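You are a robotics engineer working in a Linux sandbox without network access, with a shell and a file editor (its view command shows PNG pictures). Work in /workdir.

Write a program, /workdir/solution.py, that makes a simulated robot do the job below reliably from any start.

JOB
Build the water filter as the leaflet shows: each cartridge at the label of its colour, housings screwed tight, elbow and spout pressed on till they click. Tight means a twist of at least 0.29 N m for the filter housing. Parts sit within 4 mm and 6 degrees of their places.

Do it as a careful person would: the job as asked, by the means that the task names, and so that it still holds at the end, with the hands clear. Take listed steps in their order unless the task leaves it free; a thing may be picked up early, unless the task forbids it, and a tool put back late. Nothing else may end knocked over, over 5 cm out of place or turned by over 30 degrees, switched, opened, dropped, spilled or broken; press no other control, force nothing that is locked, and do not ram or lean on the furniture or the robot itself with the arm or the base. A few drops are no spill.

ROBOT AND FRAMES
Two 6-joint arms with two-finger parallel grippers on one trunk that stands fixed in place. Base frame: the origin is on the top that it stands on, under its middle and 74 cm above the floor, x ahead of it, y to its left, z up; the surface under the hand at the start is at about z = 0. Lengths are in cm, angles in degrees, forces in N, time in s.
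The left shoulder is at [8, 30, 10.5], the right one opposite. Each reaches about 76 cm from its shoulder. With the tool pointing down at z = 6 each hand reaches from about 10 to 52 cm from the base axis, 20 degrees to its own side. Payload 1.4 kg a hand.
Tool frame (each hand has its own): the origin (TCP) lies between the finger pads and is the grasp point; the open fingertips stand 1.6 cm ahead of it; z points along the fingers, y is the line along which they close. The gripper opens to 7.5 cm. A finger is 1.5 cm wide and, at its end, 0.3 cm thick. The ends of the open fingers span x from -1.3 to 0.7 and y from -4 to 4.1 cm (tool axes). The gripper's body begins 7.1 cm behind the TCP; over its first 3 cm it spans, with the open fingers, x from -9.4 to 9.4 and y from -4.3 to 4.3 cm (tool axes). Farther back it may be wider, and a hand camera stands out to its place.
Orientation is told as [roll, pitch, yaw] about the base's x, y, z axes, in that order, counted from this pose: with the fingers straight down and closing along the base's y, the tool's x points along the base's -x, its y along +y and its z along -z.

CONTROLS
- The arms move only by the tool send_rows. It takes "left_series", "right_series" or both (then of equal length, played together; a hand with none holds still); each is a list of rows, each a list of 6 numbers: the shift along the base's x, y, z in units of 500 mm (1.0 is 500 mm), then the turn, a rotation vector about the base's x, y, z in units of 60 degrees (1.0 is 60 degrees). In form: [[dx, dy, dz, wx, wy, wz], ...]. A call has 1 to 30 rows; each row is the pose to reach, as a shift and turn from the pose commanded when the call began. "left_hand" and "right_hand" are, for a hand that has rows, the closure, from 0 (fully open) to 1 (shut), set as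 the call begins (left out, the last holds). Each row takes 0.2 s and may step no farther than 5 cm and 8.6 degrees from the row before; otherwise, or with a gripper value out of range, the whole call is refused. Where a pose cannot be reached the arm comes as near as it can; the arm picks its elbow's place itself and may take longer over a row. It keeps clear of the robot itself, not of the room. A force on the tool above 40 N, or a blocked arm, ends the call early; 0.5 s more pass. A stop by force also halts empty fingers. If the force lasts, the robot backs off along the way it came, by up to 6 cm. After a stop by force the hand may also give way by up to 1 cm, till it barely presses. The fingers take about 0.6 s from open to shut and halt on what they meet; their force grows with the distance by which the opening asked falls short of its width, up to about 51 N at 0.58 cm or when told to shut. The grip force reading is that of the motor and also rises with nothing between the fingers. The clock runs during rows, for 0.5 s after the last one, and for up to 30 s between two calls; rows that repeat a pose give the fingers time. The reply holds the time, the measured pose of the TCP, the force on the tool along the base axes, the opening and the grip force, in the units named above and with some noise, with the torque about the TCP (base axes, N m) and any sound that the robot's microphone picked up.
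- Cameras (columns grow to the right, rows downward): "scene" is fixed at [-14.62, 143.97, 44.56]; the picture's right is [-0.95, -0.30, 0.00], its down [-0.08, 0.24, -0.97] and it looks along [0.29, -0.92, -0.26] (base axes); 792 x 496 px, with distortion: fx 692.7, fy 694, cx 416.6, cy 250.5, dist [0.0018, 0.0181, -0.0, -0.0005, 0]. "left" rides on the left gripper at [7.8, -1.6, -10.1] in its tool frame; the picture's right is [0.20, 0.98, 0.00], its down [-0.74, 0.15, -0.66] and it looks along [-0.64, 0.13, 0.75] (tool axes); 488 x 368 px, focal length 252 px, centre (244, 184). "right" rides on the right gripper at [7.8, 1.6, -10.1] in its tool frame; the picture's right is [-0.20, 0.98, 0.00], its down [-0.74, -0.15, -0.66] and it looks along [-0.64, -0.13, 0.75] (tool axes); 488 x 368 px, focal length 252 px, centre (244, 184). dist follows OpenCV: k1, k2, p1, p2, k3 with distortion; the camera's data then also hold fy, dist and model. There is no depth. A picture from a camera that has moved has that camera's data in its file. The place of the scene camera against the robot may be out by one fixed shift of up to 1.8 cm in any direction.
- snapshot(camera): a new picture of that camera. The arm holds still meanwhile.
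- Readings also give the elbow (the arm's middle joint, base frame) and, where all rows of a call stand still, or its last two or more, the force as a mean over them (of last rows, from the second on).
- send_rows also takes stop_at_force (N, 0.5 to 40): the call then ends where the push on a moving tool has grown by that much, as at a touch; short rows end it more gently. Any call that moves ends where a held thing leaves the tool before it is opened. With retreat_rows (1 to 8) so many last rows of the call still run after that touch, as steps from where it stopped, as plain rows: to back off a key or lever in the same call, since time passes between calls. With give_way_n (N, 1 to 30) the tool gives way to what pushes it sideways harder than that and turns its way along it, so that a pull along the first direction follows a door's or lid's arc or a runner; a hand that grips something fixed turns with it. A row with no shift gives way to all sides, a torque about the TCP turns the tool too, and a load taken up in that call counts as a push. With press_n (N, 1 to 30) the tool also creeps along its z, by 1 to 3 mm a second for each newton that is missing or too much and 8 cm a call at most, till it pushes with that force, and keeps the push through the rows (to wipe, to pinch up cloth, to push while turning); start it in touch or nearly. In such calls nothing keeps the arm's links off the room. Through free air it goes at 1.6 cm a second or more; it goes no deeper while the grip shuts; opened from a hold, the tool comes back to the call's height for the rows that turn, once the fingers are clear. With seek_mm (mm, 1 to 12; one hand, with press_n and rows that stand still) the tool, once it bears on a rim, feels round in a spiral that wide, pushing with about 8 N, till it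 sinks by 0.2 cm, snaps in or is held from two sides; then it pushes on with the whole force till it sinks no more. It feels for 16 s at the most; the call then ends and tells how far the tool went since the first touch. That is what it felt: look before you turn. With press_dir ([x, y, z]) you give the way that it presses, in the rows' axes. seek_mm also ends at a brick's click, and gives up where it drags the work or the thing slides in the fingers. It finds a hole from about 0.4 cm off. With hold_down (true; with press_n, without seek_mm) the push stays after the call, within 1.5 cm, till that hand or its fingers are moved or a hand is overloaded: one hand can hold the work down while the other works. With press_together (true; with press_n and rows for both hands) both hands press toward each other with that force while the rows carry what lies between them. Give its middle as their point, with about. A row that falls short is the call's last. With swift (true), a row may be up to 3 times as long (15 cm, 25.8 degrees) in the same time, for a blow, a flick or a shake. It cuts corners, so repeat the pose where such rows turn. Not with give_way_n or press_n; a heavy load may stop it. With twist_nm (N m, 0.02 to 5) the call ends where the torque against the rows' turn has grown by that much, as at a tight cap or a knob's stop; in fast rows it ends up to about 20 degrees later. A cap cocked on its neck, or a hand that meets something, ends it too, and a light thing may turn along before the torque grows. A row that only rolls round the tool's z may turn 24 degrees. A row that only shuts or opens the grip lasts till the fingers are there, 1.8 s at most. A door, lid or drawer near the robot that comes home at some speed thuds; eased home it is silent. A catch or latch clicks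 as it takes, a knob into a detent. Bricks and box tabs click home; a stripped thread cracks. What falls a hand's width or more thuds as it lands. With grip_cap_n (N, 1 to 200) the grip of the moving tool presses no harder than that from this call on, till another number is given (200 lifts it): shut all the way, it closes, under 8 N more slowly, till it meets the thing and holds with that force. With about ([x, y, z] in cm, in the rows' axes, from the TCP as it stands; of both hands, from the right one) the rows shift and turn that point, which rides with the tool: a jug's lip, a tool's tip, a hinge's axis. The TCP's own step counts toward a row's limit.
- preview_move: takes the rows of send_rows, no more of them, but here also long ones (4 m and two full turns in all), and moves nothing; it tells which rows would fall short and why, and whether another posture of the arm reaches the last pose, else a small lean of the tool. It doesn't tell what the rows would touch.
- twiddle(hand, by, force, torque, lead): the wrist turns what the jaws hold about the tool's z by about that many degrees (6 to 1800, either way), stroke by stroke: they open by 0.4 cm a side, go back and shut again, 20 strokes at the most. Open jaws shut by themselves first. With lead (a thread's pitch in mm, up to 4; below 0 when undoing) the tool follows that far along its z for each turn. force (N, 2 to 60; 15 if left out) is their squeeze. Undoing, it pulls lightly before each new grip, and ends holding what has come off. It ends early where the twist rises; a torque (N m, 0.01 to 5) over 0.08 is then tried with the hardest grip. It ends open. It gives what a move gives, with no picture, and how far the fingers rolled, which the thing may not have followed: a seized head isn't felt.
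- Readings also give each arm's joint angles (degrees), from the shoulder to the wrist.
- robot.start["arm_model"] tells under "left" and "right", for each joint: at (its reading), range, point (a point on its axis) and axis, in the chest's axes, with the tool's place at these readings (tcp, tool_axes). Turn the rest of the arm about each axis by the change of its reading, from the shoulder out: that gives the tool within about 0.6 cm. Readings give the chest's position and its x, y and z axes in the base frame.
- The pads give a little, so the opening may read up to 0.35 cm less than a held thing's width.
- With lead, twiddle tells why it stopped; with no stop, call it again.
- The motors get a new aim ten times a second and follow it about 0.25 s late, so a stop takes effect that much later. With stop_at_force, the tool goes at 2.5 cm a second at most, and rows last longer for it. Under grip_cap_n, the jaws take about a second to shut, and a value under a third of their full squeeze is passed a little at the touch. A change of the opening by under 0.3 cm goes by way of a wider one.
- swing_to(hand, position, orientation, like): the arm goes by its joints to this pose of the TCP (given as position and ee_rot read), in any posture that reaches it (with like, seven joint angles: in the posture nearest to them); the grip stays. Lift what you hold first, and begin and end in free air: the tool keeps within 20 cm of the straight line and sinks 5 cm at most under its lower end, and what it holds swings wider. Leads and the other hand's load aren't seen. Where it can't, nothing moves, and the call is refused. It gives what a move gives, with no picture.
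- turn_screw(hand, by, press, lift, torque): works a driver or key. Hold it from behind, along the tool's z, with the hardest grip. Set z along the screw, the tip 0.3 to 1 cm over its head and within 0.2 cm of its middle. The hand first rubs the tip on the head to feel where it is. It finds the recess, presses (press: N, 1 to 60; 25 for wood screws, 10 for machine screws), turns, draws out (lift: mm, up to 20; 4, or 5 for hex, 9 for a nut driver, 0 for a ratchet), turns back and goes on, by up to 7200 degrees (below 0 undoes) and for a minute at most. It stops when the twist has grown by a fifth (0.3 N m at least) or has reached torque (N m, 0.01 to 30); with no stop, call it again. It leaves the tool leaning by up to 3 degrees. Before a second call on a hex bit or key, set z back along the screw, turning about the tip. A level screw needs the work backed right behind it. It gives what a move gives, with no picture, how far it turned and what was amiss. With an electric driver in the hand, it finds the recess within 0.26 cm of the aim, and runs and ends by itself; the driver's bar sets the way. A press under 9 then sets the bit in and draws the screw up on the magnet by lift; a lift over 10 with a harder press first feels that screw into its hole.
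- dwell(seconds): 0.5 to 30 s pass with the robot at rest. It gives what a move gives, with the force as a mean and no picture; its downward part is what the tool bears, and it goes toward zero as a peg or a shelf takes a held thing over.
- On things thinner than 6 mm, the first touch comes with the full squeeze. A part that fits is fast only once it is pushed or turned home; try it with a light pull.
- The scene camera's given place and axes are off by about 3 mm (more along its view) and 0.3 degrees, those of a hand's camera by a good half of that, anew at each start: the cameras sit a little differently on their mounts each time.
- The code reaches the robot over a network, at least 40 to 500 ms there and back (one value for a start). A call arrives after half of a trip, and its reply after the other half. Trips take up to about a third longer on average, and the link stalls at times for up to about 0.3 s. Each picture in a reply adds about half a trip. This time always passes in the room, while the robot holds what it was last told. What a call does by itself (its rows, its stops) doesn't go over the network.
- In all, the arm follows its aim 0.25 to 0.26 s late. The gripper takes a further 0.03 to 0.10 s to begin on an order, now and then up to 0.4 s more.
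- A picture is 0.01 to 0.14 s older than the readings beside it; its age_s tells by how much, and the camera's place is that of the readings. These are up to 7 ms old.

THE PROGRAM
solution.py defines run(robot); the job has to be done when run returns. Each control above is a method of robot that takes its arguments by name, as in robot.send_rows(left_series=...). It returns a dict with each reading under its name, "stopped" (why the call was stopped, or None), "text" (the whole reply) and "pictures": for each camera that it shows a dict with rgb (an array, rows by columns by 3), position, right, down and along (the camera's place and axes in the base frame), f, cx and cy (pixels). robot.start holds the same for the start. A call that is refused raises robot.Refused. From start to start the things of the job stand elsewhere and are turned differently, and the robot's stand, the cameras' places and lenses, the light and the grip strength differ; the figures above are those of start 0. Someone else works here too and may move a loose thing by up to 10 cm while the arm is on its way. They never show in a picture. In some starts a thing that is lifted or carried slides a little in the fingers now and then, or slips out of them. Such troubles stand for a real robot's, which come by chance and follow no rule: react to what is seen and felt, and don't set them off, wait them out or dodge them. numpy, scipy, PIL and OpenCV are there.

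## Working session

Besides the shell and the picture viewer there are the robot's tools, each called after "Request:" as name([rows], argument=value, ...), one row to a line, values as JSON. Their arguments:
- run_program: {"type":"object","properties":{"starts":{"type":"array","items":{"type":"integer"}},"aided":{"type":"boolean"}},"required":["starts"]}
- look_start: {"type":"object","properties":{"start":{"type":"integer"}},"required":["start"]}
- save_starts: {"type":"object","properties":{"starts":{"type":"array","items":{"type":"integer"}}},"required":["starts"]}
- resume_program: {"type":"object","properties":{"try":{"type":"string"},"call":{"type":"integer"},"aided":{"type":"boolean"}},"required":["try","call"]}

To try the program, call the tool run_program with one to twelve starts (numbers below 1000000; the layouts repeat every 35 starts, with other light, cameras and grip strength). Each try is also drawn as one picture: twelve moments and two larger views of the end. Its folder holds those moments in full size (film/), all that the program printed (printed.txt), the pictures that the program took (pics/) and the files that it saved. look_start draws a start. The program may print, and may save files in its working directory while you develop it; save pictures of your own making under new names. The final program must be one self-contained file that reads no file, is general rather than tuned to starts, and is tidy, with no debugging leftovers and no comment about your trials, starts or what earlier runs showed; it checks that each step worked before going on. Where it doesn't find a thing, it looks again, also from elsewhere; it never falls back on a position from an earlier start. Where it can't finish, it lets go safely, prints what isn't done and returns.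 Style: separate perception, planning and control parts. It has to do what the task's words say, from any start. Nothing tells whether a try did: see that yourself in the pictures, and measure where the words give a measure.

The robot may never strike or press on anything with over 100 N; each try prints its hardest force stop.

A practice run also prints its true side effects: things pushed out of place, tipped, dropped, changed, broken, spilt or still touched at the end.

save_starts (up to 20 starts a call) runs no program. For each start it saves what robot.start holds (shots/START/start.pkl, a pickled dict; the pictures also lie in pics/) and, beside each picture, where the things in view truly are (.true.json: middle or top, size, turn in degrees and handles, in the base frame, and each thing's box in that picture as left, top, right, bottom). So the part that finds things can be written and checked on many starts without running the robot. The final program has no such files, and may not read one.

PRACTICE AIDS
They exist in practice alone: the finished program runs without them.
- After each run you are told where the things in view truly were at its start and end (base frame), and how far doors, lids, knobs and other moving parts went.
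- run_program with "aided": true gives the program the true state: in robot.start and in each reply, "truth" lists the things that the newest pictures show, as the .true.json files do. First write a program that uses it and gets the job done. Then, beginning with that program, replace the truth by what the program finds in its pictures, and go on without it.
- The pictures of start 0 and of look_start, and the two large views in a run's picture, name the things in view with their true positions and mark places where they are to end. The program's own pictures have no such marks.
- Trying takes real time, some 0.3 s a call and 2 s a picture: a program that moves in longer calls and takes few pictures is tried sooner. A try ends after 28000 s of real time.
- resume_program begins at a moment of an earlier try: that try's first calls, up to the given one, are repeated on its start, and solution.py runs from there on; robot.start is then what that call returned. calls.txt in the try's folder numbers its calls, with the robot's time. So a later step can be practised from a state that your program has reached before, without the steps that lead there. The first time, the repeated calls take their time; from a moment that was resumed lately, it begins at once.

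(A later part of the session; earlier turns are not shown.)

```bash
cd /workdir; cat src/j_task.py; cat src/b_arm.py
```

```text
from i_control import *
# ======================================================================================
# The job
# ======================================================================================

SQUEEZE = {SEAL: 5, WASHER: 15, CAP: 20, HOUSING: 200, ELBOW: 200, SPOUT: 200, **dict.fromkeys(CARTRIDGES, 30)}
TWIST = 0.55  # N m as read: the 0.29 that count as tight, the joints' friction and a margin
MOST_SETBACKS, MOST_CATCHES = 25, 36


class Builder:
    def __init__(self, robot):
        chest, models = np.array(robot.start["chest position"]), robot.start["arm_model"]
        self.arms = [Arm(side, chest + [*models[side]["point"][0][:2], models[side]["point"][1][2]]) for side in SIDES]
        self.world = World(self.arms)
        self.planner = Planner(self.world)
        self.driver = Driver(robot, self.arms)
        self.parked_views = []
        self.move = None

    def build(self):
        """Work through the leaflet. After a setback, put things straight and go on from how they then stand."""
        world, setbacks = self.world, 0
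        self.begin()
        for _ in range(8 * len(world.steps)):
            if not world.open_steps():
                break
            try:
                self.free_hands()
                self.advance(world.open_steps())
            except Setback as setback:
                setbacks += 1
                if self.move:
                    self.planner.shun(self.move)
                print(f"Trying again: {setback}.")
                if setbacks > MOST_SETBACKS:
                    raise

    def advance(self, steps):
        world = self.world
        if world.lost_at is not None or {MANIFOLD, *(step.kind for step in steps)} & set(world.missing()):
            self.search()
            if steps != world.open_steps():
                return
        if any(step.part for step in steps):
            self.screw(next(step for step in steps if step.part))
            return
        self.move = world.manifold and self.planner.next_move(steps)
        if not self.move:
            self.search()
            raise Setback(f"no way is found to mount the {steps[0].kind.name}")
        view = self.pick(self.move)
        if self.move.step:
            self.mount(self.move, view)
        else:
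            self.put_down(self.move, self.move.target)

    # ---- Getting about ----

    def go(self, arm, joints, opening=None):
        way = self.planner.route(arm, joints, max(arm.opening, opening or 0))
        self.driver.travel(arm, way, opening, 0.8 if self.world.load(arm) else 1.0)

    def park(self, but=None):
        for arm in self.arms:
            if arm is not but and joint_distance(arm.joints, PARKED) > 5:
                self.go(arm, PARKED)

    def draw_back(self, arm, distance):
        """Back out along the fingers, as far as the arm can."""
        way = arm.reach(arm.pose @ shift(-Z * np.linspace(0.1, distance, 10)[:, None]))
        self.driver.travel(arm, arm.within(way[:max(1, leading(arm.slack(way) > -6))], 1.2), pace=0.5)

    def grips(self, arm, kind, grasp):
        return max(grasp.width * kind.squeezed - 0.7, 0.3) < arm.opening < grasp.width + 0.6

    def free_hands(self):
        """Put back what a hand still holds, and get an empty hand clear of what it has reached for."""
        move = self.move
        if not move:
            return
        arm, thing = move.arm, move.thing
        if thing.host is arm and self.grips(arm, thing.kind, move.grasp) and not self.driver.load_slipped():
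            move.returns += 1
            if move.returns < 3:
                self.put_down(move, move.source)
                return
            if move.returns == 3:
                self.driver.press(arm, shift(-Z * thing.pose[2, 3]) @ arm.pose, 8)
        if thing.host is arm:
            self.world.lose(thing)
        self.move = None
        self.driver.stay(arm, move.grasp.opening)
        self.draw_back(arm, move.grasp.standoff)

    def finish(self):
        """Leave the hands empty and clear, and tell what isn't done."""
        for action in 4 * [self.free_hands] + [self.park]:
            try:
                action()
            except Setback as setback:
                print(f"While getting clear: {setback}.")
        undone = [f"{step.kind.name} at {step.place}" for step in self.world.steps if not step.done]
        print(f"Not done: {', '.join(undone)}." if undone else "The filter is built.")

    # ---- Looking ----

    def view(self, arm=None):
        return self.world.view(self.driver.picture(arm.side if arm else "scene"), arm)

    def nearest_arms(self, point):
        return sorted(self.arms, key=lambda arm: norm(arm.base - point))

    def tour(self, arms, count, focus=None, earlier=()):
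        views, blinkers = [], [view for view in self.parked_views if view.arm in arms]
        for arm, stops in self.planner.lookouts(blinkers, count, focus, earlier).items():
            self.park(but=arm)
            for joints in stops:
                self.go(arm, joints, 0.3)
                views.append(self.view(arm))
        return views

    def begin(self):
        """Find the board, the arms' errors and all things."""
        world = self.world
        world.board = find_board(self.view())
        for arm in self.arms:
            calibrate_mount(View(self.driver.picture(arm.side), arm))
            self.go(arm, PARKED)
            self.driver.stay(arm, 0.3)
        for arm in (None, None, *self.arms):
            world.board = world.board or find_board(self.view(arm))
        if not world.board:
            raise Setback("the drying board isn't seen")
        self.parked_views = [self.view(arm) for arm in self.arms]
        views = self.tour(self.arms, 7)
        calibrate_on_board(world, views)
        world.casts = colour_casts(world, views)
        take_stock(world, views)
        self.search(views)
        world.as_laid_out = False

    def search(self, views=()):
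        """Look for what is missing: round the place where it was lost, then everywhere."""
        world, focus, views = self.world, self.world.lost_at, list(views)
        rounds = [(self.arms, 4, None), (self.arms, 4, None)]
        if focus is not None:
            near, far = self.nearest_arms(focus)
            rounds = [([near], 3, focus), ([far], 3, focus)] + rounds
        for arms, count, centre in rounds:
            if views and not world.missing():
                break
            if world.glimpsed_at is not None:
                views += self.tour([self.nearest_arms(world.glimpsed_at)[0]], 2, world.glimpsed_at)
                take_stock(world, views)
            if not views or world.missing():
                views += self.tour(arms, count, centre, views)
                take_stock(world, views)
        world.uncharted, world.lost_at, world.glimpsed_at = [], None, None

    # ---- Taking and putting ----

    def pick(self, move):
        """Take a thing and lift it. Gives the view of it in the fingers."""
        thing, arm, grasp, driver = move.thing, move.arm, move.grasp, self.driver
        hold = inverse(thing.pose) @ move.source
        self.park(but=arm)
        self.go(arm, self.planner.lead_in(arm, move.source @ grasp.pose, grasp), grasp.opening)
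        for backs in ([grasp.standoff - 0.7], [0.7, 0.0]):
            view = self.view(arm)
            if not sight(self.world, view, thing):
                self.world.lose(thing)
                raise Setback(f"the {thing.kind.name} isn't where it was")
            if norm(place_of(thing.pose @ hold - move.source)) > 1.5:
                raise Setback(f"the {thing.kind.name} has moved")
            if grasp.flat and backs[0] < 1:
                sight_neck(self.world, view, thing)
            for back in backs:
                tolerance = 0.12 + 0.25 * back
                if driver.settle(arm, thing.pose @ hold @ grasp.pose @ shift(-Z * back), tolerance) > tolerance + 0.5:
                    raise Setback(f"the hand doesn't get to the {thing.kind.name}")
        move.source = thing.pose @ hold
        driver.grip(arm, SQUEEZE[thing.kind])
        self.check_grip(move)
        seat = inverse(arm.pose) @ move.source
        if grasp.flat:
            seat = swing(seat[:3, 0], grasp.pose[0, :3]) @ seat
        thing.host, thing.seat = arm, shift(-Y * place_of(seat @ grasp.pose)) @ seat
        lift = max(move.step.entry + 1 - self.off_seat(move)[2], 0.5) if self.over_seat(move) else LIFT
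        driver.glide(arm, shift(Z * lift) @ arm.pose, pace=0.3)
        return self.look_at_load(move, lift)

    def off_seat(self, move):
        """Where a part is, counted from its seat."""
        return place_of(inverse(self.world.manifold.pose @ move.step.seat) @ move.thing.pose)

    def over_seat(self, move):
        return move.step is not None and norm(self.off_seat(move)[:2]) < 3

    def check_grip(self, move):
        if not self.grips(move.arm, move.thing.kind, move.grasp):
            raise Setback(f"the {move.thing.kind.name} isn't in the fingers")

    def look_at_load(self, move, lifted=0.0):
        self.check_grip(move)
        view = self.view(move.arm)
        sight_held(self.world, view, move.thing, lifted)
        if move.step and not move.returns and not self.planner.can_mount(move):
            raise Setback(f"the {move.thing.kind.name} has slid in the fingers")
        return view

    def let_go(self, move):
        """Open the fingers and back out. Gives the view of the thing that was left."""
        self.driver.stay(move.arm, move.grasp.opening)
        pose = move.thing.pose
        move.thing.rest_on(self.world.landmark(move.thing.kind, pose), pose)
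        self.draw_back(move.arm, move.grasp.standoff)
        self.move = None
        return self.view(move.arm)

    def put_down(self, move, pose):
        """Set a thing down and see where it rests. For a spout that may have swung round, one view isn't enough."""
        thing, arm = move.thing, move.arm
        self.go(arm, arm.within(arm.reach(shift(Z * LIFT) @ self.planner.setting_down(move, pose))))
        self.look_at_load(move)
        self.driver.press(arm, shift(-Z * 0.1) @ self.planner.setting_down(move, pose))
        if self.driver.bears(arm):
            self.driver.relax(arm)
        if not sight(self.world, self.let_go(move), thing):
            self.world.lose(thing)
        elif thing.kind is SPOUT and (move.returns or not move.grasp.flat):
            find_arch(self.world, self.tour([arm], 4, thing.middle), thing)

    def mount(self, move, view):
        """Bring the part in the fingers into its seat, let go, and see that it sits there."""
        thing, arm, step, world, driver = move.thing, move.arm, move.step, self.world, self.driver
        seat = inverse(world.manifold.pose) @ move.target
        seat[:3, 3] = place_of(step.seat)

        def tool_at(height, aside=(0, 0)):
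            return world.manifold.pose @ shift([*aside, height]) @ seat @ inverse(thing.seat)

        def look():
            return sight_assembly(world, self.look_at_load(move))

        def hover():
            tools = [tool_at(step.entry + above) for above in HOVERS]
            return next((tool for tool in tools if arm.slack(arm.reach(tool)) > -1), tools[-1])

        def approach():
            for share in (0.32, 0.6):
                self.go(arm, self.planner.vantage(view, hover(), share))
                if look():
                    break
            else:
                world.lost_at = world.manifold.middle
                raise Setback("the manifold isn't where it was")
            if norm(place_of(hover() - arm.pose)) > 2:
                self.go(arm, driver.line(arm, hover())[-1])
                look()

        def line_up():
            if not (thing.kind in RINGS and self.over_seat(move)):
                approach()
            for above in (0.9, 0.35):
                self.aim(move, tool_at(step.entry + above), 0.15, 4)
                look()

        driver.sounds.clear()
        catches = []
        for tried in range(MOST_CATCHES):
            if tried % 9 == 0:
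                line_up()
            sight_line = place_of(arm.pose @ arm.mount - thing.pose) @ world.manifold.pose[:3, :3]
            aside = next_aim(thing.kind, sight_line, catches)
            caught_at = self.slide_on(move, tool_at, aside)
            if caught_at is None:
                break
            catches.append((aside, caught_at - Z * step.entry))
        else:
            raise Setback(f"the {thing.kind.name} doesn't go on")
        inspect(world, self.let_go(move), thing, step)
        if not step.part:
            raise Setback(f"the {thing.kind.name} doesn't sit right")

    def aim(self, move, tool, tolerance, tries):
        if self.driver.settle(move.arm, tool, tolerance, place_of(move.thing.seat), tries) > 0.7:
            raise Setback(f"the {move.thing.kind.name} doesn't get over its seat")

    def slide_on(self, move, tool_at, aside):
        """Lower the part till it is home. If it catches, lift it clear again and tell where it caught."""
        thing, arm, step, driver = move.thing, move.arm, move.step, self.driver
        ring = thing.kind in RINGS

        def press_to(level, limit=15):
            driver.press(arm, tool_at(level, aside), limit)
            self.check_grip(move)

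        def height():
            return self.off_seat(move)[2]

        def stays_level():
            seen = sight_held(self.world, self.view(arm), thing)
            return seen and angle_between(axis_of(thing.pose), axis_of(self.world.manifold.pose)) < 10

        def sinks_to(level):
            """Friction may keep the arm short, so a part that isn't clearly caught gets a second push."""
            for aim, highest in ((level, np.inf), (level - 0.45, level + 0.72 + ring)):
                if level + 0.33 < height() < highest:
                    press_to(aim)
                    if ring and not stays_level():
                        return False
            return height() < level + 0.42

        def clicks():
            for depth in (0.8, 1.6, 2.6, 3.6, 4.6):
                if not driver.heard("snap", "click") and height() > -1:
                    press_to(-depth, 25)
            step.clicked = driver.heard("snap", "click")
            driver.relax(arm)
            return step.clicked

        if any(aside):
            self.aim(move, tool_at(step.entry + 0.3, aside), 0.13, 2)
        press_to(step.entry - 0.3)
        caught_at = self.off_seat(move)
        if sinks_to(step.entry - 0.9) and sinks_to(1.2):
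            driver.press(arm, tool_at(move.grasp.drop or -0.25, aside))
            if sinks_to(move.grasp.drop) if thing.kind.round else height() < 0.75 and clicks():
                return None
        caught_at[2] = height()
        driver.glide(arm, shift(Z * max(0.6, step.entry + 0.6 + 0.5 * ring - caught_at[2])) @ arm.pose, pace=0.3)
        self.look_at_load(move)
        if not ring and not -1 < caught_at[2] < step.entry + 0.8:
            raise Setback(f"the {thing.kind.name} doesn't sit in the fingers as it seemed to")
        return caught_at

    # ---- Screwing ----

    def screw(self, step):
        """Turn a housing that stands on its thread, stroke by stroke, till it is tight."""
        housing, driver = step.part, self.driver
        arm, grasp, first, last, door = self.planner.strokes(housing)
        wide, turned, alarm = grasp.width + 1.3, 0.0, 0.27

        def tool_at(angle):
            return housing.pose @ turn(Z, angle) @ grasp.pose

        def angle_now():
            middle = (first + last) / 2
            return middle + heading((grasp.pose @ inverse(tool_at(middle)) @ arm.pose @ inverse(grasp.pose))[:, 0])

        def arc(angles):
            return arm.reach(housing.pose @ turn(Z, angles) @ inverse(housing.pose) @ arm.pose)

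        def tightens():
            """Twist harder by steps. The last ones also press down, so that the manifold doesn't turn along."""
            for sinking in (0, 0, 0.3, 0.3, 0.3, 0.3, 0.3):
                driver.wind(arm, arm.reach(shift(-Z * sinking) @ arm.tool(arc([-1, -2, -2, -2]))))
                twist = driver.torque(arm) @ axis_of(housing.pose)
                if twist > TWIST:
                    break
            driver.relax(arm)
            return twist > TWIST

        self.park(but=arm)
        self.go(arm, arm.reach(tool_at(door) @ shift(-4 * Z)), wide)
        inspect(self.world, self.view(arm), housing, step)
        if not step.part:
            raise Setback("the housing doesn't stand on its thread")
        self.move = Move(housing, arm, grasp, housing.pose, housing.pose, 0.0)
        driver.glide(arm, tool_at(door))
        while not step.tight:
            if turned > 8 * 360:
                raise Setback("the housing doesn't get tight")
            driver.travel(arm, arm.reach(tool_at(np.linspace(angle_now(), first, 20))))
            driver.settle(arm, tool_at(first), 0.25)
            driver.grip(arm, SQUEEZE[HOUSING])
            self.check_grip(self.move)
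            share = np.linspace(0, 1, int((first - last) / (7 if turned < 600 else 4.5)) + 2)[1:]
            sinking = shift(-Z * (np.minimum(3 * share, 0.4) + share * THREAD_PITCH * (first - last) / 360)[:, None])
            if driver.wind(arm, arm.reach(sinking @ arm.tool(arc(share * (last - first)))), twist_nm=alarm):
                step.tight = tightens()
                alarm = min(alarm + 0.05, 0.4)
            turned += first - angle_now()
            housing.seat[2, 3] = max(TIGHT_FOOT, housing.seat[2, 3] - THREAD_PITCH * (first - angle_now()) / 360)
            driver.relax(arm, wide)
        driver.travel(arm, arm.reach(tool_at(np.linspace(angle_now(), door, 20))))
        self.draw_back(arm, 4)
        self.move = None
        if not sight_assembly(self.world, self.view(arm)):
            self.world.lost_at = self.world.manifold.middle


def run(robot):
    builder = Builder(robot)
    try:
        builder.build()
    except Exception as trouble:
        print(f"Giving up: {trouble}.")
    builder.finish()
from a_geometry import *
# ======================================================================================
# The robot's body
# ======================================================================================

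SIDES = {"left": 1.0, "right": -1.0}
DOWN = np.diag([-1.0, 1.0, -1.0, 1.0])  # the tool with its fingers straight down
FULL_OPENING = 7.5

# Sections of a finger in the tool frame: z, least x, greatest x, thickness.
FINGER = ((1.6, -0.6, 0.7, 0.2), (-1.4, -2.6, 0.75, 0.65), (-5.2, -5.3, 0.8, 2.3), (-7.0, -9.4, 0.8, 2.3))
# A finger's outline as its camera sees it, with y counted from its pad: down the inner edge and up the outer one.
FINGER_OUTLINE = np.array([[-4.43, 0, -4.5], [-3.54, 0, -2.5], [-1.59, 0, 0.3], [-0.5, 0, 1.48], [0.56, 0, 1.48],
                           [0.56, 0.24, 1.48], [0.75, 0.31, 0.3], [0.75, 0.5, -0.8], [0.75, 0.68, -1.6],
                           [0.75, 2.11, -5.0]])


def camera_mount(side):
    """The pose of a hand's camera in its tool frame."""
    s = SIDES[side]
    right, along = np.array([0.2032 * s, 0.9791, 0.0]), np.array([-0.6425, 0.1333 * s, 0.7546])
    return frame(right, np.cross(along, right), along, [7.77, -1.6 * s, -10.13])


def gripper_pieces(side, opening, ways=(-1, 1)):
    """The gripper, with its fingers on these sides of y, as convex clouds of points in the tool frame."""
    half, s = opening / 2, SIDES[side]
    pieces = [grid((-9.0, 0.2), (-4.3, 4.3), (-7.0, -9.0)),
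              grid((-1.0, 0.7), (s * (half - 3.6), s * half), (-6.4, -7.1))]
    for way in ways:
        sections = [grid((low, high), (way * half, way * (half + thick)), [z]) for z, low, high, thick in FINGER]
        pieces += [np.vstack(pair) for pair in itertools.pairwise(sections)]
    return pieces


def gripper_balls(opening):
    """The gripper as balls (x, y, z, radius) in the tool frame, with a margin that grows away from the tips."""
    balls = [(x, y, -7.6, 1.9) for x, y in grid(np.linspace(-8.2, -0.4, 5), np.linspace(-3.1, 3.1, 4))]
    for z in (1.35, 0.8, 0.0, -1.0, -2.2, -3.5, -5.0, -6.4):
        low, high, thick = (np.interp(-z, -np.array(FINGER)[:, 0], column) for column in np.array(FINGER).T[1:])
        across = np.linspace(low + thick / 2 + 0.1, high - thick / 2 - 0.1, 3 if z > -2 else 4)
        balls += [(x, way * (opening + thick) / 2, z, thick / 2 + 0.2 - 0.06 * z) for x, way in grid(across, (-1, 1))]
    return np.array(balls)


class Arm:
    """An arm's state and kinematics as its motors tell them, and the errors by which it truly lies elsewhere."""

    AXES = (Z, Y, Y, Y, -X, Z)
    LINKS = np.array([[2, 0, 0], [0, 0, 26.4], [-6, 0, 24.5], [0, 0, 7.4], [0, 0, 0], [4.4, 0, 16.63]])
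    LOW = np.array([-143.0, -86.0, 27.0, -86.0, -86.0, -116.0])
    HIGH = np.array([143.0, 116.0, 170.0, 86.0, 86.0, 116.0])
    # Shift and tilt of the stand, offsets of the joints, their sag per N m, shift and turn of the hand.
    ERROR_SPREAD = np.array([1, 1, 0.7, 0.5, 0.5, 0.01, 1, 1, 1, 3, 3, 3, 0.1, 0.15, 0.4, 0.2, 0.2, 0.4, 0.3, 0.3, 0.3])

    def __init__(self, side, base):
        self.side = side
        self.base = np.asarray(base, float)
        self.mount = camera_mount(side)
        self.errors = np.zeros(len(self.ERROR_SPREAD))
        self.joints = self.home = np.zeros(6)
        self.opening = FULL_OPENING
        self.camera = camera = [8.4, -1.7 * SIDES[side], -10.9]
        # Upper arm, elbow, forearm, wrist, gripper motor, camera and its stalk: link, two ends, radius.
        self.limbs = ((1, [0, 0, -19], [0, 0, -5], 4.6), (2, [6, 0, -24.5], [1.5, 0, -21.5], 6.0),
                      (2, [0, 0, -17], [0, 0, 0], 4.2), (3, [-3.5, 0, -7.4], [-6, 0, 0], 4.2),
                      (5, [-4.4, 0, -10], [-4.4, 0, -17], 3.7), (5, camera, np.add(camera, [0.3, 0, -0.3]), 2.3),
                      (5, [-1.5, 0, -12.5], camera, 1.3))

    @property
    def pose(self):
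        return self.tool(self.joints)

    def chain(self, joints):
        """The frames at the ends of the six links, counted from the arm's base; the last is the tool's."""
        frames = [np.eye(4)]
        for axis, link, angle in zip(self.AXES, self.LINKS, np.moveaxis(joints, -1, 0)):
            frames.append(frames[-1] @ turn(axis, angle) @ shift(link))
        return frames[1:]

    def solve(self, pose):
        """The joint angles of a tool pose counted from the arm's base; out of reach, the arm is straight."""
        wrist = carry(pose, [-self.LINKS[5]])[..., 0, :]
        yaw = heading(wrist)
        hand = turn(Z, -yaw) @ pose
        pitch = np.arctan2(hand[..., 0, 2], hand[..., 2, 2]) % (2 * np.pi)
        lean, roll = np.arcsin(np.clip(hand[..., 1, 2], -1, 1)), np.arctan2(hand[..., 1, 0], hand[..., 1, 1])
        out = norm(wrist[..., :2]) - self.LINKS[0, 0] - self.LINKS[3, 2] * np.sin(pitch)
        up = wrist[..., 2] - self.LINKS[3, 2] * np.cos(pitch)
        upper, fore = norm(self.LINKS[1:3])
        cosine = (out ** 2 + up ** 2 - upper ** 2 - fore ** 2) / (2 * upper * fore)
        bend = np.arccos(np.clip(cosine, -1, 1))
        shoulder = np.arctan2(out, up) - np.arctan2(fore * np.sin(bend), upper + fore * np.cos(bend))
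        elbow = bend - np.arctan2(self.LINKS[2, 0], self.LINKS[2, 2])
        return np.stack([yaw, *np.degrees([shoulder, elbow, pitch - shoulder - elbow, lean, roll])], -1)

    def read_pose(self, joints):
        """The tool's pose as the motors tell it."""
        return shift(self.base) @ self.chain(joints)[-1]

    def read_joints(self, pose):
        return self.solve(shift(-self.base) @ pose)

    @staticmethod
    def moments(joints):
        """The moments (N m) that the arm's weight puts on shoulder, elbow and wrist."""
        pitches = np.radians(np.cumsum(joints[..., 1:4], -1) - [0, 14, 0])
        return (np.sin(pitches) * [7.5, 4.5, 1.3]) @ np.tri(3)

    def joint_errors(self, joints, errors):
        return errors[..., 6:12] + (self.moments(joints) * errors[..., 12:15]) @ np.eye(6)[1:4]

    def frames(self, joints, errors=None):
        """Where the links truly are at these readings."""
        errors = self.errors if errors is None else errors
        stand = shift(self.base) @ nudge(errors[..., :6])
        frames = [stand @ link for link in self.chain(joints + self.joint_errors(joints, errors))]
        return frames[:-1] + [frames[-1] @ nudge(errors[..., 15:])]

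    def tool(self, joints, errors=None):
        """Where the tool truly is at these readings."""
        return self.frames(joints, errors)[-1]

    def reach(self, pose):
        """The readings at which the tool truly has this pose."""
        stand = shift(self.base) @ nudge(self.errors[:6])
        true = self.solve(inverse(stand) @ pose @ inverse(nudge(self.errors[15:])))
        joints = true
        for _ in range(3):
            joints = true - self.joint_errors(joints, self.errors)
        return joints

    def limits(self, joints):
        """The least and greatest readings near a posture; the joints' true angles have to be in range, too."""
        ahead = self.read_joints(self.tool(joints)) - joints
        return self.LOW + np.maximum(0, -ahead - 1.5), self.HIGH - np.maximum(0, ahead - 1.5)

    def within(self, joints, beyond=0.0):
        """The posture with each joint brought into its range, or to so far beyond it."""
        low, high = self.limits(joints)
        return np.clip(joints, low - beyond, high + beyond)

    def slack(self, joints):
        """How far the joints are from their nearest limit, and the wrist from the shoulder's upright axis."""
        low, high = self.limits(joints)
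        pitches = np.radians(np.cumsum(joints[..., 1:4], -1))
        out = self.LINKS[0, 0] + np.sin(pitches) @ self.LINKS[1:4, 2] + np.cos(pitches) @ self.LINKS[1:4, 0]
        return np.minimum(np.minimum(joints - low, high - joints).min(-1), 3 * (out - 5.5))

    def balls(self, joints, hand, errors=None):
        """The centres and radii of balls that fill the arm from its elbow on, and of those of the hand (tool frame)."""
        frames = self.frames(joints, errors)
        rows = [(link, polyline([start, end], 0.8 * radius), radius) for link, start, end, radius in self.limbs[1:]]
        rows.append((5, hand[:, :3], hand[:, 3]))
        return (np.concatenate([carry(frames[link], centres) for link, centres, _ in rows], -2),
                np.concatenate([np.broadcast_to(radius, len(centres)) for _, centres, radius in rows]))

    def camera_gap(self, joints):
        """How far the hand's camera keeps from the upper arm, as the motors tell it."""
        frames = self.chain(joints)
        return post(5.8, -self.LINKS[1, 2], 0).distance(place_of(inverse(frames[1]) @ frames[5] @ shift(self.camera)))

    def solids(self, joints):
        """The arm without its gripper."""
        frames = self.frames(joints)
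        solids = []
        for link, start, end, radius in self.limbs:
            extra = 0.7 * radius * unit(np.subtract(end, start))
            solids.append(rod(start - extra, end + extra, radius).moved(frames[link]))
        return solids

    def gripper(self, before_load=False):
        """The gripper's pieces, or only those that can come between its camera and what it holds."""
        ways = [way for way in (-1, 1) if not before_load or way * self.mount[1, 3] > self.opening / 2 - 0.1]
        return [carry(self.pose, piece) for piece in gripper_pieces(self.side, self.opening, ways)]


def stand_solids(arms):
    """What never moves of the robot: the camera mast and the arms' feet."""
    solids = [post(5.3, 0, 4), post(4.5, 0, 10), rod([0, 0, 8], [-16.5, 0, 56], 2.8)]
    for arm in arms:
        foot = shift(arm.base * [1, 1, 0])
        solids += [block([-3.7, -10, 0], [3.7, 10, 0.3]).moved(foot), post(4.6, 0, 8).moved(foot),
                   post(5.6, 7, 15).moved(foot)]
    return solids


def guarded_solids(arm, arms):
    """The zones round the arms' feet into which the robot refuses to take an arm, going by its motors' readings."""
    solids = []
    for each in arms:
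        more = 0.1 if each is arm else 0.8
        plate = block([-3.8 - more, -10.5 - more, -5], [3.8 + more, 10.5 + more, 5.5 + more], 3.5 + more)
        solids += [solid.moved(shift(each.base * [1, 1, 0])) for solid in (plate, post(5.8 + more, 0, 12.3 + more))]
    return solids
```

```bash
cd /workdir; cat src/d_parts.py src/e_world.py; cat tplan.py st.py vw.py ds.py
```

```text
from c2_atlas import *
# ======================================================================================
# The things of the job. A part's frame lies in the middle of its foot, with z up its axis.
# ======================================================================================


@dataclass(eq=False)
class Kind:
    name: str
    radius: float
    height: float
    contours: list
    solids: list
    round: bool = True
    may_lie: bool = False
    clarity: float = 1.0  # the share of its contours that shows at best
    squeezed: float = 1.0  # the least share of its width that it keeps between the fingers
    play: tuple = (0.3, 0.25, 0.08, 1.0, 2.0, 3.0)  # by how much it may shift and turn there from picture to picture

    @property
    def on_its_side(self):
        """The pose in which it lies on even ground, with its middle over the origin."""
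        return shift(Z * self.radius) @ turn(Y, 90) @ shift(-Z * self.height / 2)

    def held_contours(self, opening):
        """Between the fingers a soft part is squeezed, and a white one lies in their shade."""
        if not self.round:
            return [replace(contour, contrast=None) for contour in self.contours]
        share = np.clip((opening + 0.12) / (2 * self.radius), self.squeezed, 1)
        return self.contours if share == 1 else [Squeezed(c, share, c.contrast) for c in self.contours]


BOARD_TOP, REST_TOP = 0.7, 1.42
SEAL_RESTS, WASHER_RESTS = grid((-10.0, -0.5, 9.0), [23.5]), grid([9.5], (-7.5, 0.0, 7.5))
BOSSES, BOSS_TOP, SPIGOT_TOP = (-8.4, 0.0, 8.4), 1.72, 3.65
INLET, OUTLET, PORT_TOP, STEM_TOP = -14.3, 14.3, 0.22, 1.9
MANIFOLD_DEPTH = 3.2
LABELS = [grid((x - 3.37, x + 3.37), (-4.68, -3.32), [0.02]) for x in BOSSES]


def board_kind():
    """The drying board with its rests for seals and washers; its frame lies on the table under its middle."""
    corners = rounded_rectangle(15.5, 41.0, 2.0, BOARD_TOP)
    order = cv2.convexHull(corners[:, :2].astype(np.float32), returnPoints=False)[:, 0]
    solids = [block([-15.5, -41, -100], [15.5, 41, BOARD_TOP], 2.0)]
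    for rests, half in ((SEAL_RESTS, 3.4), (WASHER_RESTS, 1.8)):
        solids += [block([x - half, y - 0.6, -2], [x + half, y + 0.6, REST_TOP]) for x, y in rests]
    border = Border(polyline(corners[np.append(order, order[0])], 0.7), BLUER, 0.3)
    return Kind("board", 41.0, BOARD_TOP, [border], solids, round=False)


def easel_kind():
    """The leaflet on its stand; its frame lies in the middle of the card's lower edge."""
    lean = turn(Y, 29)
    card = Silhouette(carry(lean, grid([0], np.linspace(-21, 21, 15), np.linspace(0.2, 30, 11))), LIGHTER)
    solids = [block([-0.7, -21.5, 0], [2, 21.5, 31]).moved(lean), block([4, -21.5, 0], [20, 21.5, 6])]
    return Kind("easel", 21.0, 27.0, [card], solids, round=False)


def manifold_kind():
    """Its frame lies in the middle of its top face; x runs from IN to OUT, and the labels lie toward -y."""
    body = []
    for inset, z in ((0.27, 0), (0.08, -0.08), (0, -0.27), (0, -2.8)):
        body += [rounded_rectangle(16.5 - inset, 5.2 - inset, 1.8 - inset, z),
                 grid(np.linspace(-14, 14, 15), (inset - 5.2, 5.2 - inset), [z])]
    bosses = [lathe([(2.38, 0), (2.38, 1.57), (2.23, BOSS_TOP)], (x, 0)) for x in BOSSES]
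    pegs = [lathe([(0.535, BOSS_TOP), (0.535, 3.41), (0.33, 3.62)], (x, 0)) for x in BOSSES]
    pegs += [lathe([(0.455, PORT_TOP), (0.455, 1.74), (0.335, 1.89)], (x, 0)) for x in (INLET, OUTLET)]
    ports = [lathe([(1.2, 0), (1.2, PORT_TOP)], (x, 0)) for x in (INLET, OUTLET)]
    upright = tuple(bosses + pegs)
    contours = [Silhouette(np.vstack(body), LIGHTER, 0.5, upright)]
    contours += [Silhouette(c, DARKER, 1.0, tuple(u for u in upright if u is not c)) for c in bosses + ports]
    contours += [Silhouette(c, contrast, 1.0, upright) for c, contrast in zip(LABELS, (YELLOWER, DARKER, YELLOWER))]
    contours += [Silhouette(c, None, 0.4) for c in pegs]
    solids = [block([-16.5, -5.2, -MANIFOLD_DEPTH], [16.5, 5.2, 0], 1.8)]
    solids += [post(2.38, 0, BOSS_TOP, x) for x in BOSSES] + [post(0.54, 0, SPIGOT_TOP, x) for x in BOSSES]
    solids += [post(0.46, 0, STEM_TOP, x) for x in (INLET, OUTLET)]
    return Kind("manifold", 17.0, SPIGOT_TOP, contours, solids, round=False)


def seal_kind():
    ring = circle(2.7, 0.25, count=10)
    return Kind("seal", 2.9, 0.5, [Tube(circle(2.645, 0.25), 0.26, DARKER)],
                [rod(a, b, 0.3) for a, b in zip(ring, np.roll(ring, 1, 0))], squeezed=0.5)


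def washer_kind():
    contours = [Silhouette(lathe([(1.26, 0), (1.39, 0.13), (1.39, 0.33), (1.26, 0.46)]), REDDER),
                Rim(0.62, 0.43, (-1, 0), (1, 0), REDDER, 0.3)]
    return Kind("washer", 1.4, 0.45, contours, [post(1.4, 0, 0.45)])


def cartridge_kind(colour, contrast):
    contours = [Silhouette(lathe([(1.84, 0), (1.9, 0.06), (1.9, 7.94), (1.84, 8)]))]
    for end, out in ((0.0, -1), (8.0, 1)):
        contours += [Rim(1.9, end - 0.74 * out, (0, out), (1, 0), contrast),
                     Rim(1.84, end, (1, 0), (0, out), contrast, 0.5), Rim(0.64, end, (1, 0), (0, out), DARKER, 0.3)]
    return Kind(f"{colour} cartridge", 1.9, 8.0, contours, [post(1.9, 0, 8)], may_lie=True)


def cap_kind():
    """Its dark hollow shows only from below."""
    contours = [Silhouette(lathe([(2.275, 0.04), (2.275, 1.24), (1.85, 1.72)]), GREENER),
                Rim(1.93, 0.0, (1, 0), (0, -1), DARKER)]
    return Kind("cap", 2.3, 1.8, contours, [post(2.3, 0, 1.8)])


def housing_kind():
    """It is clear, so its blue foot and ribs show from inside as well."""
    ribs, outside, inside = (lathe([(2.85, 8.8), (2.85, 10.7)]),), 0.5 * BLUER + 0.15 * DARKER, 0.7 * (BLUER + DARKER)
    contours = [Tube(polyline([1.6 * Z, 8.6 * Z], 0.35), 2.85, None, 0.5),
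                Rim(2.78, 0.08, (1, -1), (1, 0), outside), Rim(2.78, 1.32, (0, 1), (1, 0), outside),
                Rim(2.78, 8.74, (0, -1), (1, 0), outside), Rim(2.78, 10.62, (0, 1), (1, 0), outside),
                Rim(2.77, -0.1, (-1, -1), (-1, 0), inside, 0.4, ribs),
                Rim(2.77, 1.38, (1, 1), (-1, 0), inside, 0.5, ribs), Rim(2.76, 10.61, (1, 1), (-1, 0.3), inside, 0.4)]
    return Kind("housing", 2.85, 11.4, contours, [post(2.85, 0, 11.4)], may_lie=True, clarity=0.75)


def elbow_kind():
    """Its side port points along -x."""
    sideways = shift([0, 0, 2.35]) @ turn(Y, -90)
    flange, body = lathe([(1.17, 0), (1.17, 0.5)]), lathe([(0.96, 0.5), (0.96, 3.0), (0.6, 3.38)])
    port = carry(sideways, lathe([(0.77, 0.5), (0.77, 2.05)]))
    collet = carry(sideways, lathe([(0.61, 2.05), (0.61, 2.31)]))
    contours = [Rim(1.17, 0.5, (1, -1), (0.2, 1), LIGHTER, 0.5, (body, port, collet)),
                Rim(1.14, 0.05, (1, -1), (1, 0), None, 0.4, (port, collet)),
                Silhouette(body, LIGHTER, 1.0, (flange, port, collet)),
                Silhouette(port, LIGHTER, 1.0, (flange, body, collet)),
                Placed(Rim(0.61, 2.31, (1, 0), (-1, 0.4)), sideways, BLUER, 0.4),
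                Placed(Rim(0.63, 2.05, (1, -1), (1, 0.4)), sideways, BLUER, 0.25),
                Placed(Rim(0.61, 2.31, (0, 1), (0.5, -1)), sideways, BLUER, 0.2, (body, port))]
    solids = [post(1.15, 0, 3.4), rod([0, 0, 2.35], [-2.3, 0, 2.35], 0.8)]
    return Kind("elbow", 1.2, 3.4, contours, solids, round=False, play=(0.3, 0.25, 0.08, 1.0, 2.0, 0.2))


NECK = np.insert([(0, 4.2), (0, 9.45), (-0.43, 10.82), (-1.42, 11.84), (-2.8, 12.2), (-4.25, 11.95), (-5.3, 10.9),
                  (-5.62, 9.45), (-5.66, 8.3)], 0, 0, 1)
SPOUT_STEM = (lathe([(1.91, 0), (1.91, 0.08), (1.25, 0.9)]), lathe([(1.25, 0.9), (1.25, 2.75), (0.62, 3.62)]),
              lathe([(0.4, 3), (0.4, 9.4)]))


def spout_kind():
    """Its neck bends toward -y."""
    flange, hub, riser = SPOUT_STEM
    contours = [Tube(polyline(NECK, 0.4), 0.36), Silhouette(flange, LIGHTER, 1.0, (hub,)),
                Silhouette(hub, None, 0.5, (flange, riser))]
    bones = np.vstack([[0, 0, 3], NECK[1::2], [0, -5.8, 7.7]])
    solids = [post(1.9, 0, 0.9), post(1.3, 0, 3.6)] + [rod(a, b, 0.7) for a, b in itertools.pairwise(bones)]
    return Kind("spout", 1.9, 12.7, contours, solids, round=False, clarity=0.9, play=(0.4, 0.25, 0.02, 1.0, 3.0, 0.2))


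BOARD, EASEL, MANIFOLD, SEAL, WASHER = board_kind(), easel_kind(), manifold_kind(), seal_kind(), washer_kind()
CAP, HOUSING, ELBOW, SPOUT = cap_kind(), housing_kind(), elbow_kind(), spout_kind()
RINGS = (SEAL, WASHER)
CARTRIDGES = (cartridge_kind("cream", YELLOWER), cartridge_kind("black", DARKER), cartridge_kind("orange", YELLOWER))


THREAD_PITCH, TIGHT_FOOT = 0.25, 0.5


@dataclass(eq=False)
class Step:
    """A part's seat on the manifold, how far above it the part begins to slide on, and how far the step has got."""
    kind: Kind
    place: str
    seat: np.ndarray
    entry: float
    part: object = None
    clicked: bool = False
    tight: bool = False

    @property
    def done(self):
        return self.part is not None and (self.tight or self.kind is not HOUSING)


def leaflet():
    """The stages of the leaflet in their order, each a list of steps that may be taken in any order."""
    def row(kinds, foot, top):
        return [Step(kind, f"station {i + 1}", shift([x, 0, foot]), top - foot)
                for i, (kind, x) in enumerate(zip(kinds, BOSSES))]

    return [row(3 * [SEAL], 0.0, BOSS_TOP), row(3 * [WASHER], 1.78, SPIGOT_TOP), row(CARTRIDGES, 2.26, SPIGOT_TOP),
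            row(3 * [CAP], 9.5, 10.3), row(3 * [HOUSING], 1.15, 11.3),
            [Step(ELBOW, "IN", shift([INLET, 0, 0.3]), STEM_TOP - 0.3)],
            [Step(SPOUT, "OUT", shift([OUTLET, 0, 0.3]), STEM_TOP - 0.3)]]
from d_parts import *
# ======================================================================================
# Perception 3: what is known of the workplace
# ======================================================================================


TALLEST = 14.5  # no loose thing stands higher


class Setback(Exception):
    """Something didn't go as planned."""


@dataclass(eq=False)
class Thing:
    """A thing and what it rests on: a landmark of its own, the manifold or an arm."""
    kind: Kind
    host: object
    seat: np.ndarray = field(default_factory=lambda: np.eye(4))

    @property
    def pose(self):
        return self.host.pose @ self.seat

    @property
    def middle(self):
        return place_of(self.pose @ shift(Z * self.kind.height / 2))

    def solids(self):
        pose = self.pose
        return [solid.moved(pose) for solid in self.kind.solids]

    def rest_on(self, host, pose):
        self.host, self.seat = host, inverse(host.pose) @ pose


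def leash(kind, pose, spread):
    """A tether that also keeps a round thing from spinning, which no picture would show."""
    return tether(pose, spread) + np.diag([0, 0, 0, 0, 0, 100.0 * kind.round])


def adrift(kind, pose):
    """A landmark for a thing of which it isn't known what it rests on."""
    return Landmark(pose, pose, leash(kind, pose, [2, 2, 0.4, 8, 8, 20]))


class World:
    def __init__(self, arms):
        self.arms = arms
        self.atlas = Atlas(arms)
        self.board = None
        self.easel = None
        self.manifold = None
        self.things = []
        self.uncharted = [block([-200, -200, 0], [200, 200, TALLEST])]  # where things may stand unseen
        self.as_laid_out = True  # no part can have fallen yet
        self.lost_at = None
        self.glimpsed_at = None  # where a missing thing has shown, but not well enough
        self.casts = {}  # the board's hue in each hand's camera
        self.stages = leaflet()
        self.steps = [step for stage in self.stages for step in stage]

    def open_steps(self):
        """What is left of the first stage that isn't done."""
        left = ([step for step in stage if not step.done] for stage in self.stages)
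        return next(filter(None, left), [])

    def missing(self):
        """The kind of each thing whose place isn't known."""
        needed = Counter([MANIFOLD] + [step.kind for step in self.steps])
        return list((needed - Counter(thing.kind for thing in self.things)).elements())

    def lose(self, thing):
        self.things.remove(thing)
        self.lost_at = thing.middle
        self.uncharted = [post(14, 0, min(thing.kind.height + 2, TALLEST)).moved(shift(thing.middle * [1, 1, 0]))]

    def load(self, arm):
        return next((thing for thing in self.things if thing.host is arm), None)

    def loose(self, kind=None):
        return [thing for thing in self.things
                if isinstance(thing.host, Landmark) and thing is not self.manifold and kind in (None, thing.kind)]

    def fixtures(self):
        """The robot's stand, and what lies round the board: the walls, the table's edges and the leaflet."""
        room = [block([37.5, -200, 0], [80, 200, 200]), block([-200, -100, 0], [200, -58.5, 200]),
                block([-200, 60, 0], [200, 200, 5])]
        easels = [self.easel.pose] if self.easel else self.board.pose @ shift(grid([18.5], (-7, 7), [0]))
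        return ([solid.moved(self.board.pose) for solid in room] + stand_solids(self.arms)
                + [solid.moved(pose) for solid in EASEL.solids for pose in easels])

    def furniture(self):
        known = self.board.solids() + self.fixtures() if self.board else stand_solids(self.arms)
        return [block([-200, -200, -20], [200, 200, 0])] + known + self.uncharted

    def floor(self, points):
        """The height of the table, the board or one of its rests under each point."""
        heights = np.zeros(points.shape[:-1])
        for solid, top in zip(self.board.solids(), [BOARD_TOP] + 6 * [REST_TOP]):
            heights[solid.distance(points * [1, 1, 0]) < 0] = top
        return heights

    def over_manifold(self, points):
        """Which points lie on or above the manifold's top face."""
        return self.manifold.solids()[0].distance(points * [1, 1, 0] + Z * (self.manifold.pose[2, 3] - 1.5)) < 0

    def rests(self, kind, pose, doubt=0.4):
        """How a part that stands at about this pose may rest: on the board, leaning on its edge, or on the table."""
        below = place_of(pose) * [1, 1, 0] - 50 * Z
        beyond, *probes = self.board.solids()[0].distance(below + 0.01 * np.array([0 * Z, X, Y, Z]))
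        upright = shift(place_of(pose) * [1, 1, 0]) @ swing(axis_of(pose), Z) @ turn(turn_of(pose))
        poses = []
        if beyond < doubt:
            heights = self.floor(below + lathe([(0.3, 0), (kind.radius / 2, 0)])).reshape(2, -1).clip(BOARD_TOP)
            poses += [shift(Z * height) @ upright for height in sorted({heights[0].min(), heights.max()})]
        if -doubt < beyond < kind.radius + doubt:
            sine = min(BOARD_TOP / (kind.radius + np.clip(beyond, 0, kind.radius)), 0.5)
            lean = turn(np.cross(Z, unit(probes - beyond)), np.degrees(np.arcsin(sine)))
            poses.append(shift(Z * kind.radius * sine) @ about(place_of(upright), lean) @ upright)
        return poses + [upright] * int(beyond > kind.radius - doubt)

    def landmark(self, kind, pose):
        """A landmark for a thing seen at this pose. Where the ground tells its height and tilt, they are kept to."""
        if kind is MANIFOLD or kind.may_lie and lying(pose):
            up, feet, rise = Z, grid((-16, 16), (-5, 5), [0]), MANIFOLD_DEPTH
            if lying(pose):
                up, feet, rise = axis_of(pose) * [1, 1, 0], np.arange(-0.5, kind.height + 1)[:, None] * Z, kind.radius
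            level = about(place_of(pose), swing(axis_of(pose), up)) @ pose
            heights = self.floor(carry(level, feet))
            level[2, 3] = heights[0] + rise
            rests = [] if np.ptp(heights) else [level]
        else:
            rests = self.rests(kind, pose)
        rest = min(rests, default=None,
                   key=lambda rest: angle_between(axis_of(rest), axis_of(pose)) + 3 * abs(rest[2, 3] - pose[2, 3]))
        if rest is None or pose[2, 3] > rest[2, 3] + 1.0 or angle_between(axis_of(rest), axis_of(pose)) > 12:
            return adrift(kind, pose)
        height, tilt = (0.2, 4) if len(rests) > 1 else (0.1, 1.5) if 0.6 < rest[2, 2] < 0.999 else (0.04, 0.3)
        return Landmark(pose, rest, leash(kind, rest, [2, 2, height, tilt, tilt, 20]))

    def view(self, picture, arm=None):
        """The view of a picture just taken, with what the robot hides in it."""
        view = View(picture, arm)
        others = [other for other in self.arms if other is not arm]
        solids = stand_solids(self.arms) + [solid for other in others for solid in other.solids(other.joints)]
        view.blocked = view.cover([solid.cloud() for solid in solids + (arm.solids(arm.joints)[:1] if arm else [])])
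        view.blocked |= view.cover([piece for each in self.arms for piece in each.gripper()], 5)
        return view

    def hidden_by_load(self, view):
        load = self.load(view.arm)
        tool = view.arm.tool(view.joints)
        return view.cover([solid.moved(tool @ load.seat).cloud() for solid in load.kind.solids] if load else [], 3)

    def hidden(self, view, target):
        """The mask of what other things may hide of the target."""
        def covers(thing):
            if target in (self.manifold, self.board) or thing.host is view.arm:
                return True
            if thing is self.manifold and (target.host is view.arm or self.over_manifold(target.middle)):
                return False
            offset = thing.middle - target.middle
            if norm(offset[:2]) < 1.5:
                outer = thing.kind is HOUSING or target.kind is not HOUSING and offset[2] > 0
                return outer and target.host is not view.arm
            nearer = norm((thing.middle - view.eye)[:2]) < norm((target.middle - view.eye)[:2])
            return nearer and 2 * offset[2] + thing.kind.height + target.kind.height > 0

        mask = view.cover([solid.cloud() for thing in self.things if thing is not target and covers(thing)
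                           for solid in thing.solids()], 3)
        if target.kind is SEAL:
            tops = [carry(self.manifold.pose, circle(2.38, BOSS_TOP, (x, 0))) for x in BOSSES]
            pieces = [solid.cloud() for solid in target.solids()]
            above = [piece for piece in pieces if carry(inverse(self.manifold.pose), piece)[:, 2].max() > BOSS_TOP]
            if len(above) < len(pieces):
                mask |= view.cover(tops) > view.cover(above, 5)
        return mask
from dev import *
import geo,time
exec(open('truthlib.py').read())
EY={}
def mkworld(s):
    rng=np.random.default_rng(s); s%=35
    W=World(mkarms()); x0,y0=geo.anchor(s); B=shift([x0-9.5,y0,0]); W.board=Thing(BOARD,Landmark(B,B,np.eye(6))); W.uncharted=[]; W.easel=Thing(EASEL,W.board,shift([18.5,EY.get(s,0),0]))
    T=[t for t in geo.truth(s) if t['name'] in KINDS and KINDS[t['name']] not in (ELBOW,SPOUT)]
    def add(t):
        k=KINDS[t['name']]; th=Thing(k,W.landmark(k,true_pose(t,B[:3,3])))
        if k in (ELBOW,SPOUT):
            P=np.vstack([x.cloud() for x in th.solids()])
            if min(x.distance(P).min() for x in W.fixtures()+[x for o in W.things for x in o.solids()])<1.5: return False
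        W.things.append(th)
        if k is MANIFOLD: W.manifold=th
        return True
    for t in T: add(t)
    while not add(dict(name='inlet elbow',centre=[x0+rng.uniform(-4,5.5),y0+rng.uniform(10,17),2.4],yaw=rng.uniform(-180,180),tilt=0)): pass
    while not add(dict(name='swan-neck spout',centre=[x0+rng.uniform(-3,4),y0-rng.uniform(13,21),7.05],yaw=rng.uniform(-180,180),tilt=0)): pass
    for a in W.arms: a.joints=PARKED.copy(); a.errors=rng.normal(0,Arm.ERROR_SPREAD*.6)
    return W
def nm(k): return k.name[:2] if k not in CARTRIDGES else 'C'+k.name[0]
def sim(s):
    W=mkworld(s); P=Planner(W); o=[]; t0=time.time()
    for stage in leaflet():
        for it in range(12):
            todo=[st for st in stage if not st.part]
            if not todo: break
            m=P.next_move(todo)
            if not m or it==11:
                st=todo[0]; L=W.loose(st.kind)
                if L:
                    th=L[0]; o.append(f"{nm(st.kind).upper()}!!"+('src' if np.isinf(P.at_source(th).costs).all() else '')+('dst' if np.isinf(P.at_seat(th,st).costs).all() else '')+('loop' if m else '')+f"{th.middle[:2].round()}y{heading(th.pose[:,0]):.0f}")
                else: th=Thing(st.kind,W.manifold,st.seat); W.things.append(th)
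                th.host,th.seat=W.manifold,st.seat; st.part=th; continue
            th,a=m.thing,m.arm; tilt=np.degrees(np.arctan2(-m.grasp.pose[2,0],-m.grasp.pose[2,2]))
            if not m.step or m.cost>9: o.append(f"{nm(th.kind)}:{a.side[0]}{tilt:.0f}/{m.cost:.0f}"+('' if m.step else f">{m.target[0,3]:.0f},{m.target[1,3]:.0f}"+'L'*int(lying(m.target))))
            try:
                for b in W.arms:
                    if b is not a: P.route(b,PARKED,7); b.joints=PARKED.copy()
                P.route(a,P.lead_in(a,m.source@m.grasp.pose,m.grasp),m.grasp.opening)
                a.joints=a.reach(shift(Z*2.5)@m.source@m.grasp.pose); th.host,th.seat=a,inverse(m.grasp.pose)
                P.route(a,a.reach(shift(Z*(m.step.entry+2 if m.step else 2.5))@m.target@m.grasp.pose),m.grasp.width)
            except Setback as e: o.append('NOROUTE'+nm(th.kind))
            a.joints=a.reach(m.target@m.grasp.pose@shift(-Z*m.grasp.standoff))
            if m.step:
                th.host,th.seat=W.manifold,m.step.seat; m.step.part=th
                if th.kind is HOUSING:
                    try:
                        a,g,a0,a1,_=P.strokes(th)
                        if a0-a1<120: o.append(f"[{a.side[0]}{angle_between(axis_of(g.pose),-Z):.0f} {a0-a1:.0f}]")
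                    except Setback: o.append('[NONE!!]')
            else: th.rest_on(W.landmark(th.kind,m.target),m.target)
    print(s,f'{time.time()-t0:.0f}s',' '.join(o),flush=True)
if __name__=='__main__':
  for s in map(int,sys.argv[1:]): sim(s)
import sys,os,pickle
os.chdir('/tmp'); sys.path.insert(0,'/workdir')
src=open('/workdir/solution.py').read()
exec(src); os.chdir('/workdir'); TAP=None
from rep import load
import glob
def state(d,n=None):
    fs=sorted(glob.glob(f'runs/{d}/state_*.pkl'),key=lambda f:int(f.split('_')[-1][:-4]))
    f=fs[0] if n is None else [f for f in fs if int(f.split('_')[-1][:-4])<=n][-1]
    return Un(open(f,'rb')).load()
print=_print
if __name__=='__main__':
    B=state(sys.argv[1],int(sys.argv[2]) if len(sys.argv)>2 else None); W=B.world
    print('board',place_of(W.board.pose),'easel',step_of(W.easel.seat))
    for t in W.things: print(t.kind.name,t.middle,f'yaw {heading(t.pose[:,0]):.0f} tilt {angle_between(axis_of(t.pose),Z):.0f}',end='; ')
    print()
exec(open('ep.py').read().split("\nif __name__")[0])
def views(W,R,cs):
    o=[]
    for c in cs:
        if R[c][0]=='snapshot':
            setread(W.arms,reading(R,c)); o.append(W.view(pic(R[c][2]),next(a for a in W.arms if a.side==R[c][1]['camera'])))
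    return o
if __name__=='__main__':
    R=load('runs/019_start10'); B=state('019_start10',371); W=B.world; V=views(W,R,range(430,440))
    print(len(V),step_of(W.manifold.pose),sight_assembly(W,V[0])); t=time.time(); follow_manifold(W,V); print(step_of(W.manifold.pose),time.time()-t)
    print([t for t in R[430][2]['truth'] if 'manif' in t['name']])
    for s in W.steps[12:13]: s.tight=True
    for st in (W.open_steps(),W.steps[15:16],W.steps[16:]):
        m=B.planner.next_move(st); print(m and (m.thing.kind.name,m.arm.side,m.cost,m.step and m.step.place))
exec(open('st.py').read().split("\nif __name__")[0])
def dataset(kind,by=None):
    D=[]
    for f in sorted(glob.glob('/tmp/ds/*.pkl')):
        for d in pickle.load(open(f,'rb')):
            if d['kind']!=kind or by and d['by'] not in by: continue
            v=View({**d['pic'],'rgb':cv2.imdecode(d['pic']['rgb'],1)}); v.pose=d['cam']; sh=v.blocked.shape
            v.blocked=np.unpackbits(d['blocked']).reshape(sh); d['mask']=np.unpackbits(d['mask']).reshape(sh); d['v']=v; del d['pic']; D.append(d)
    return D
def neck_of(R=2.8,zc=9.45,end=8.6,out=0):
    a=np.radians(np.linspace(0,180,19))
    return np.insert(np.vstack([[0,4.2],np.column_stack([R*(np.cos(a)-1),zc+R*np.sin(a)]),[-2*R-out,end]]),0,0,1)
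```

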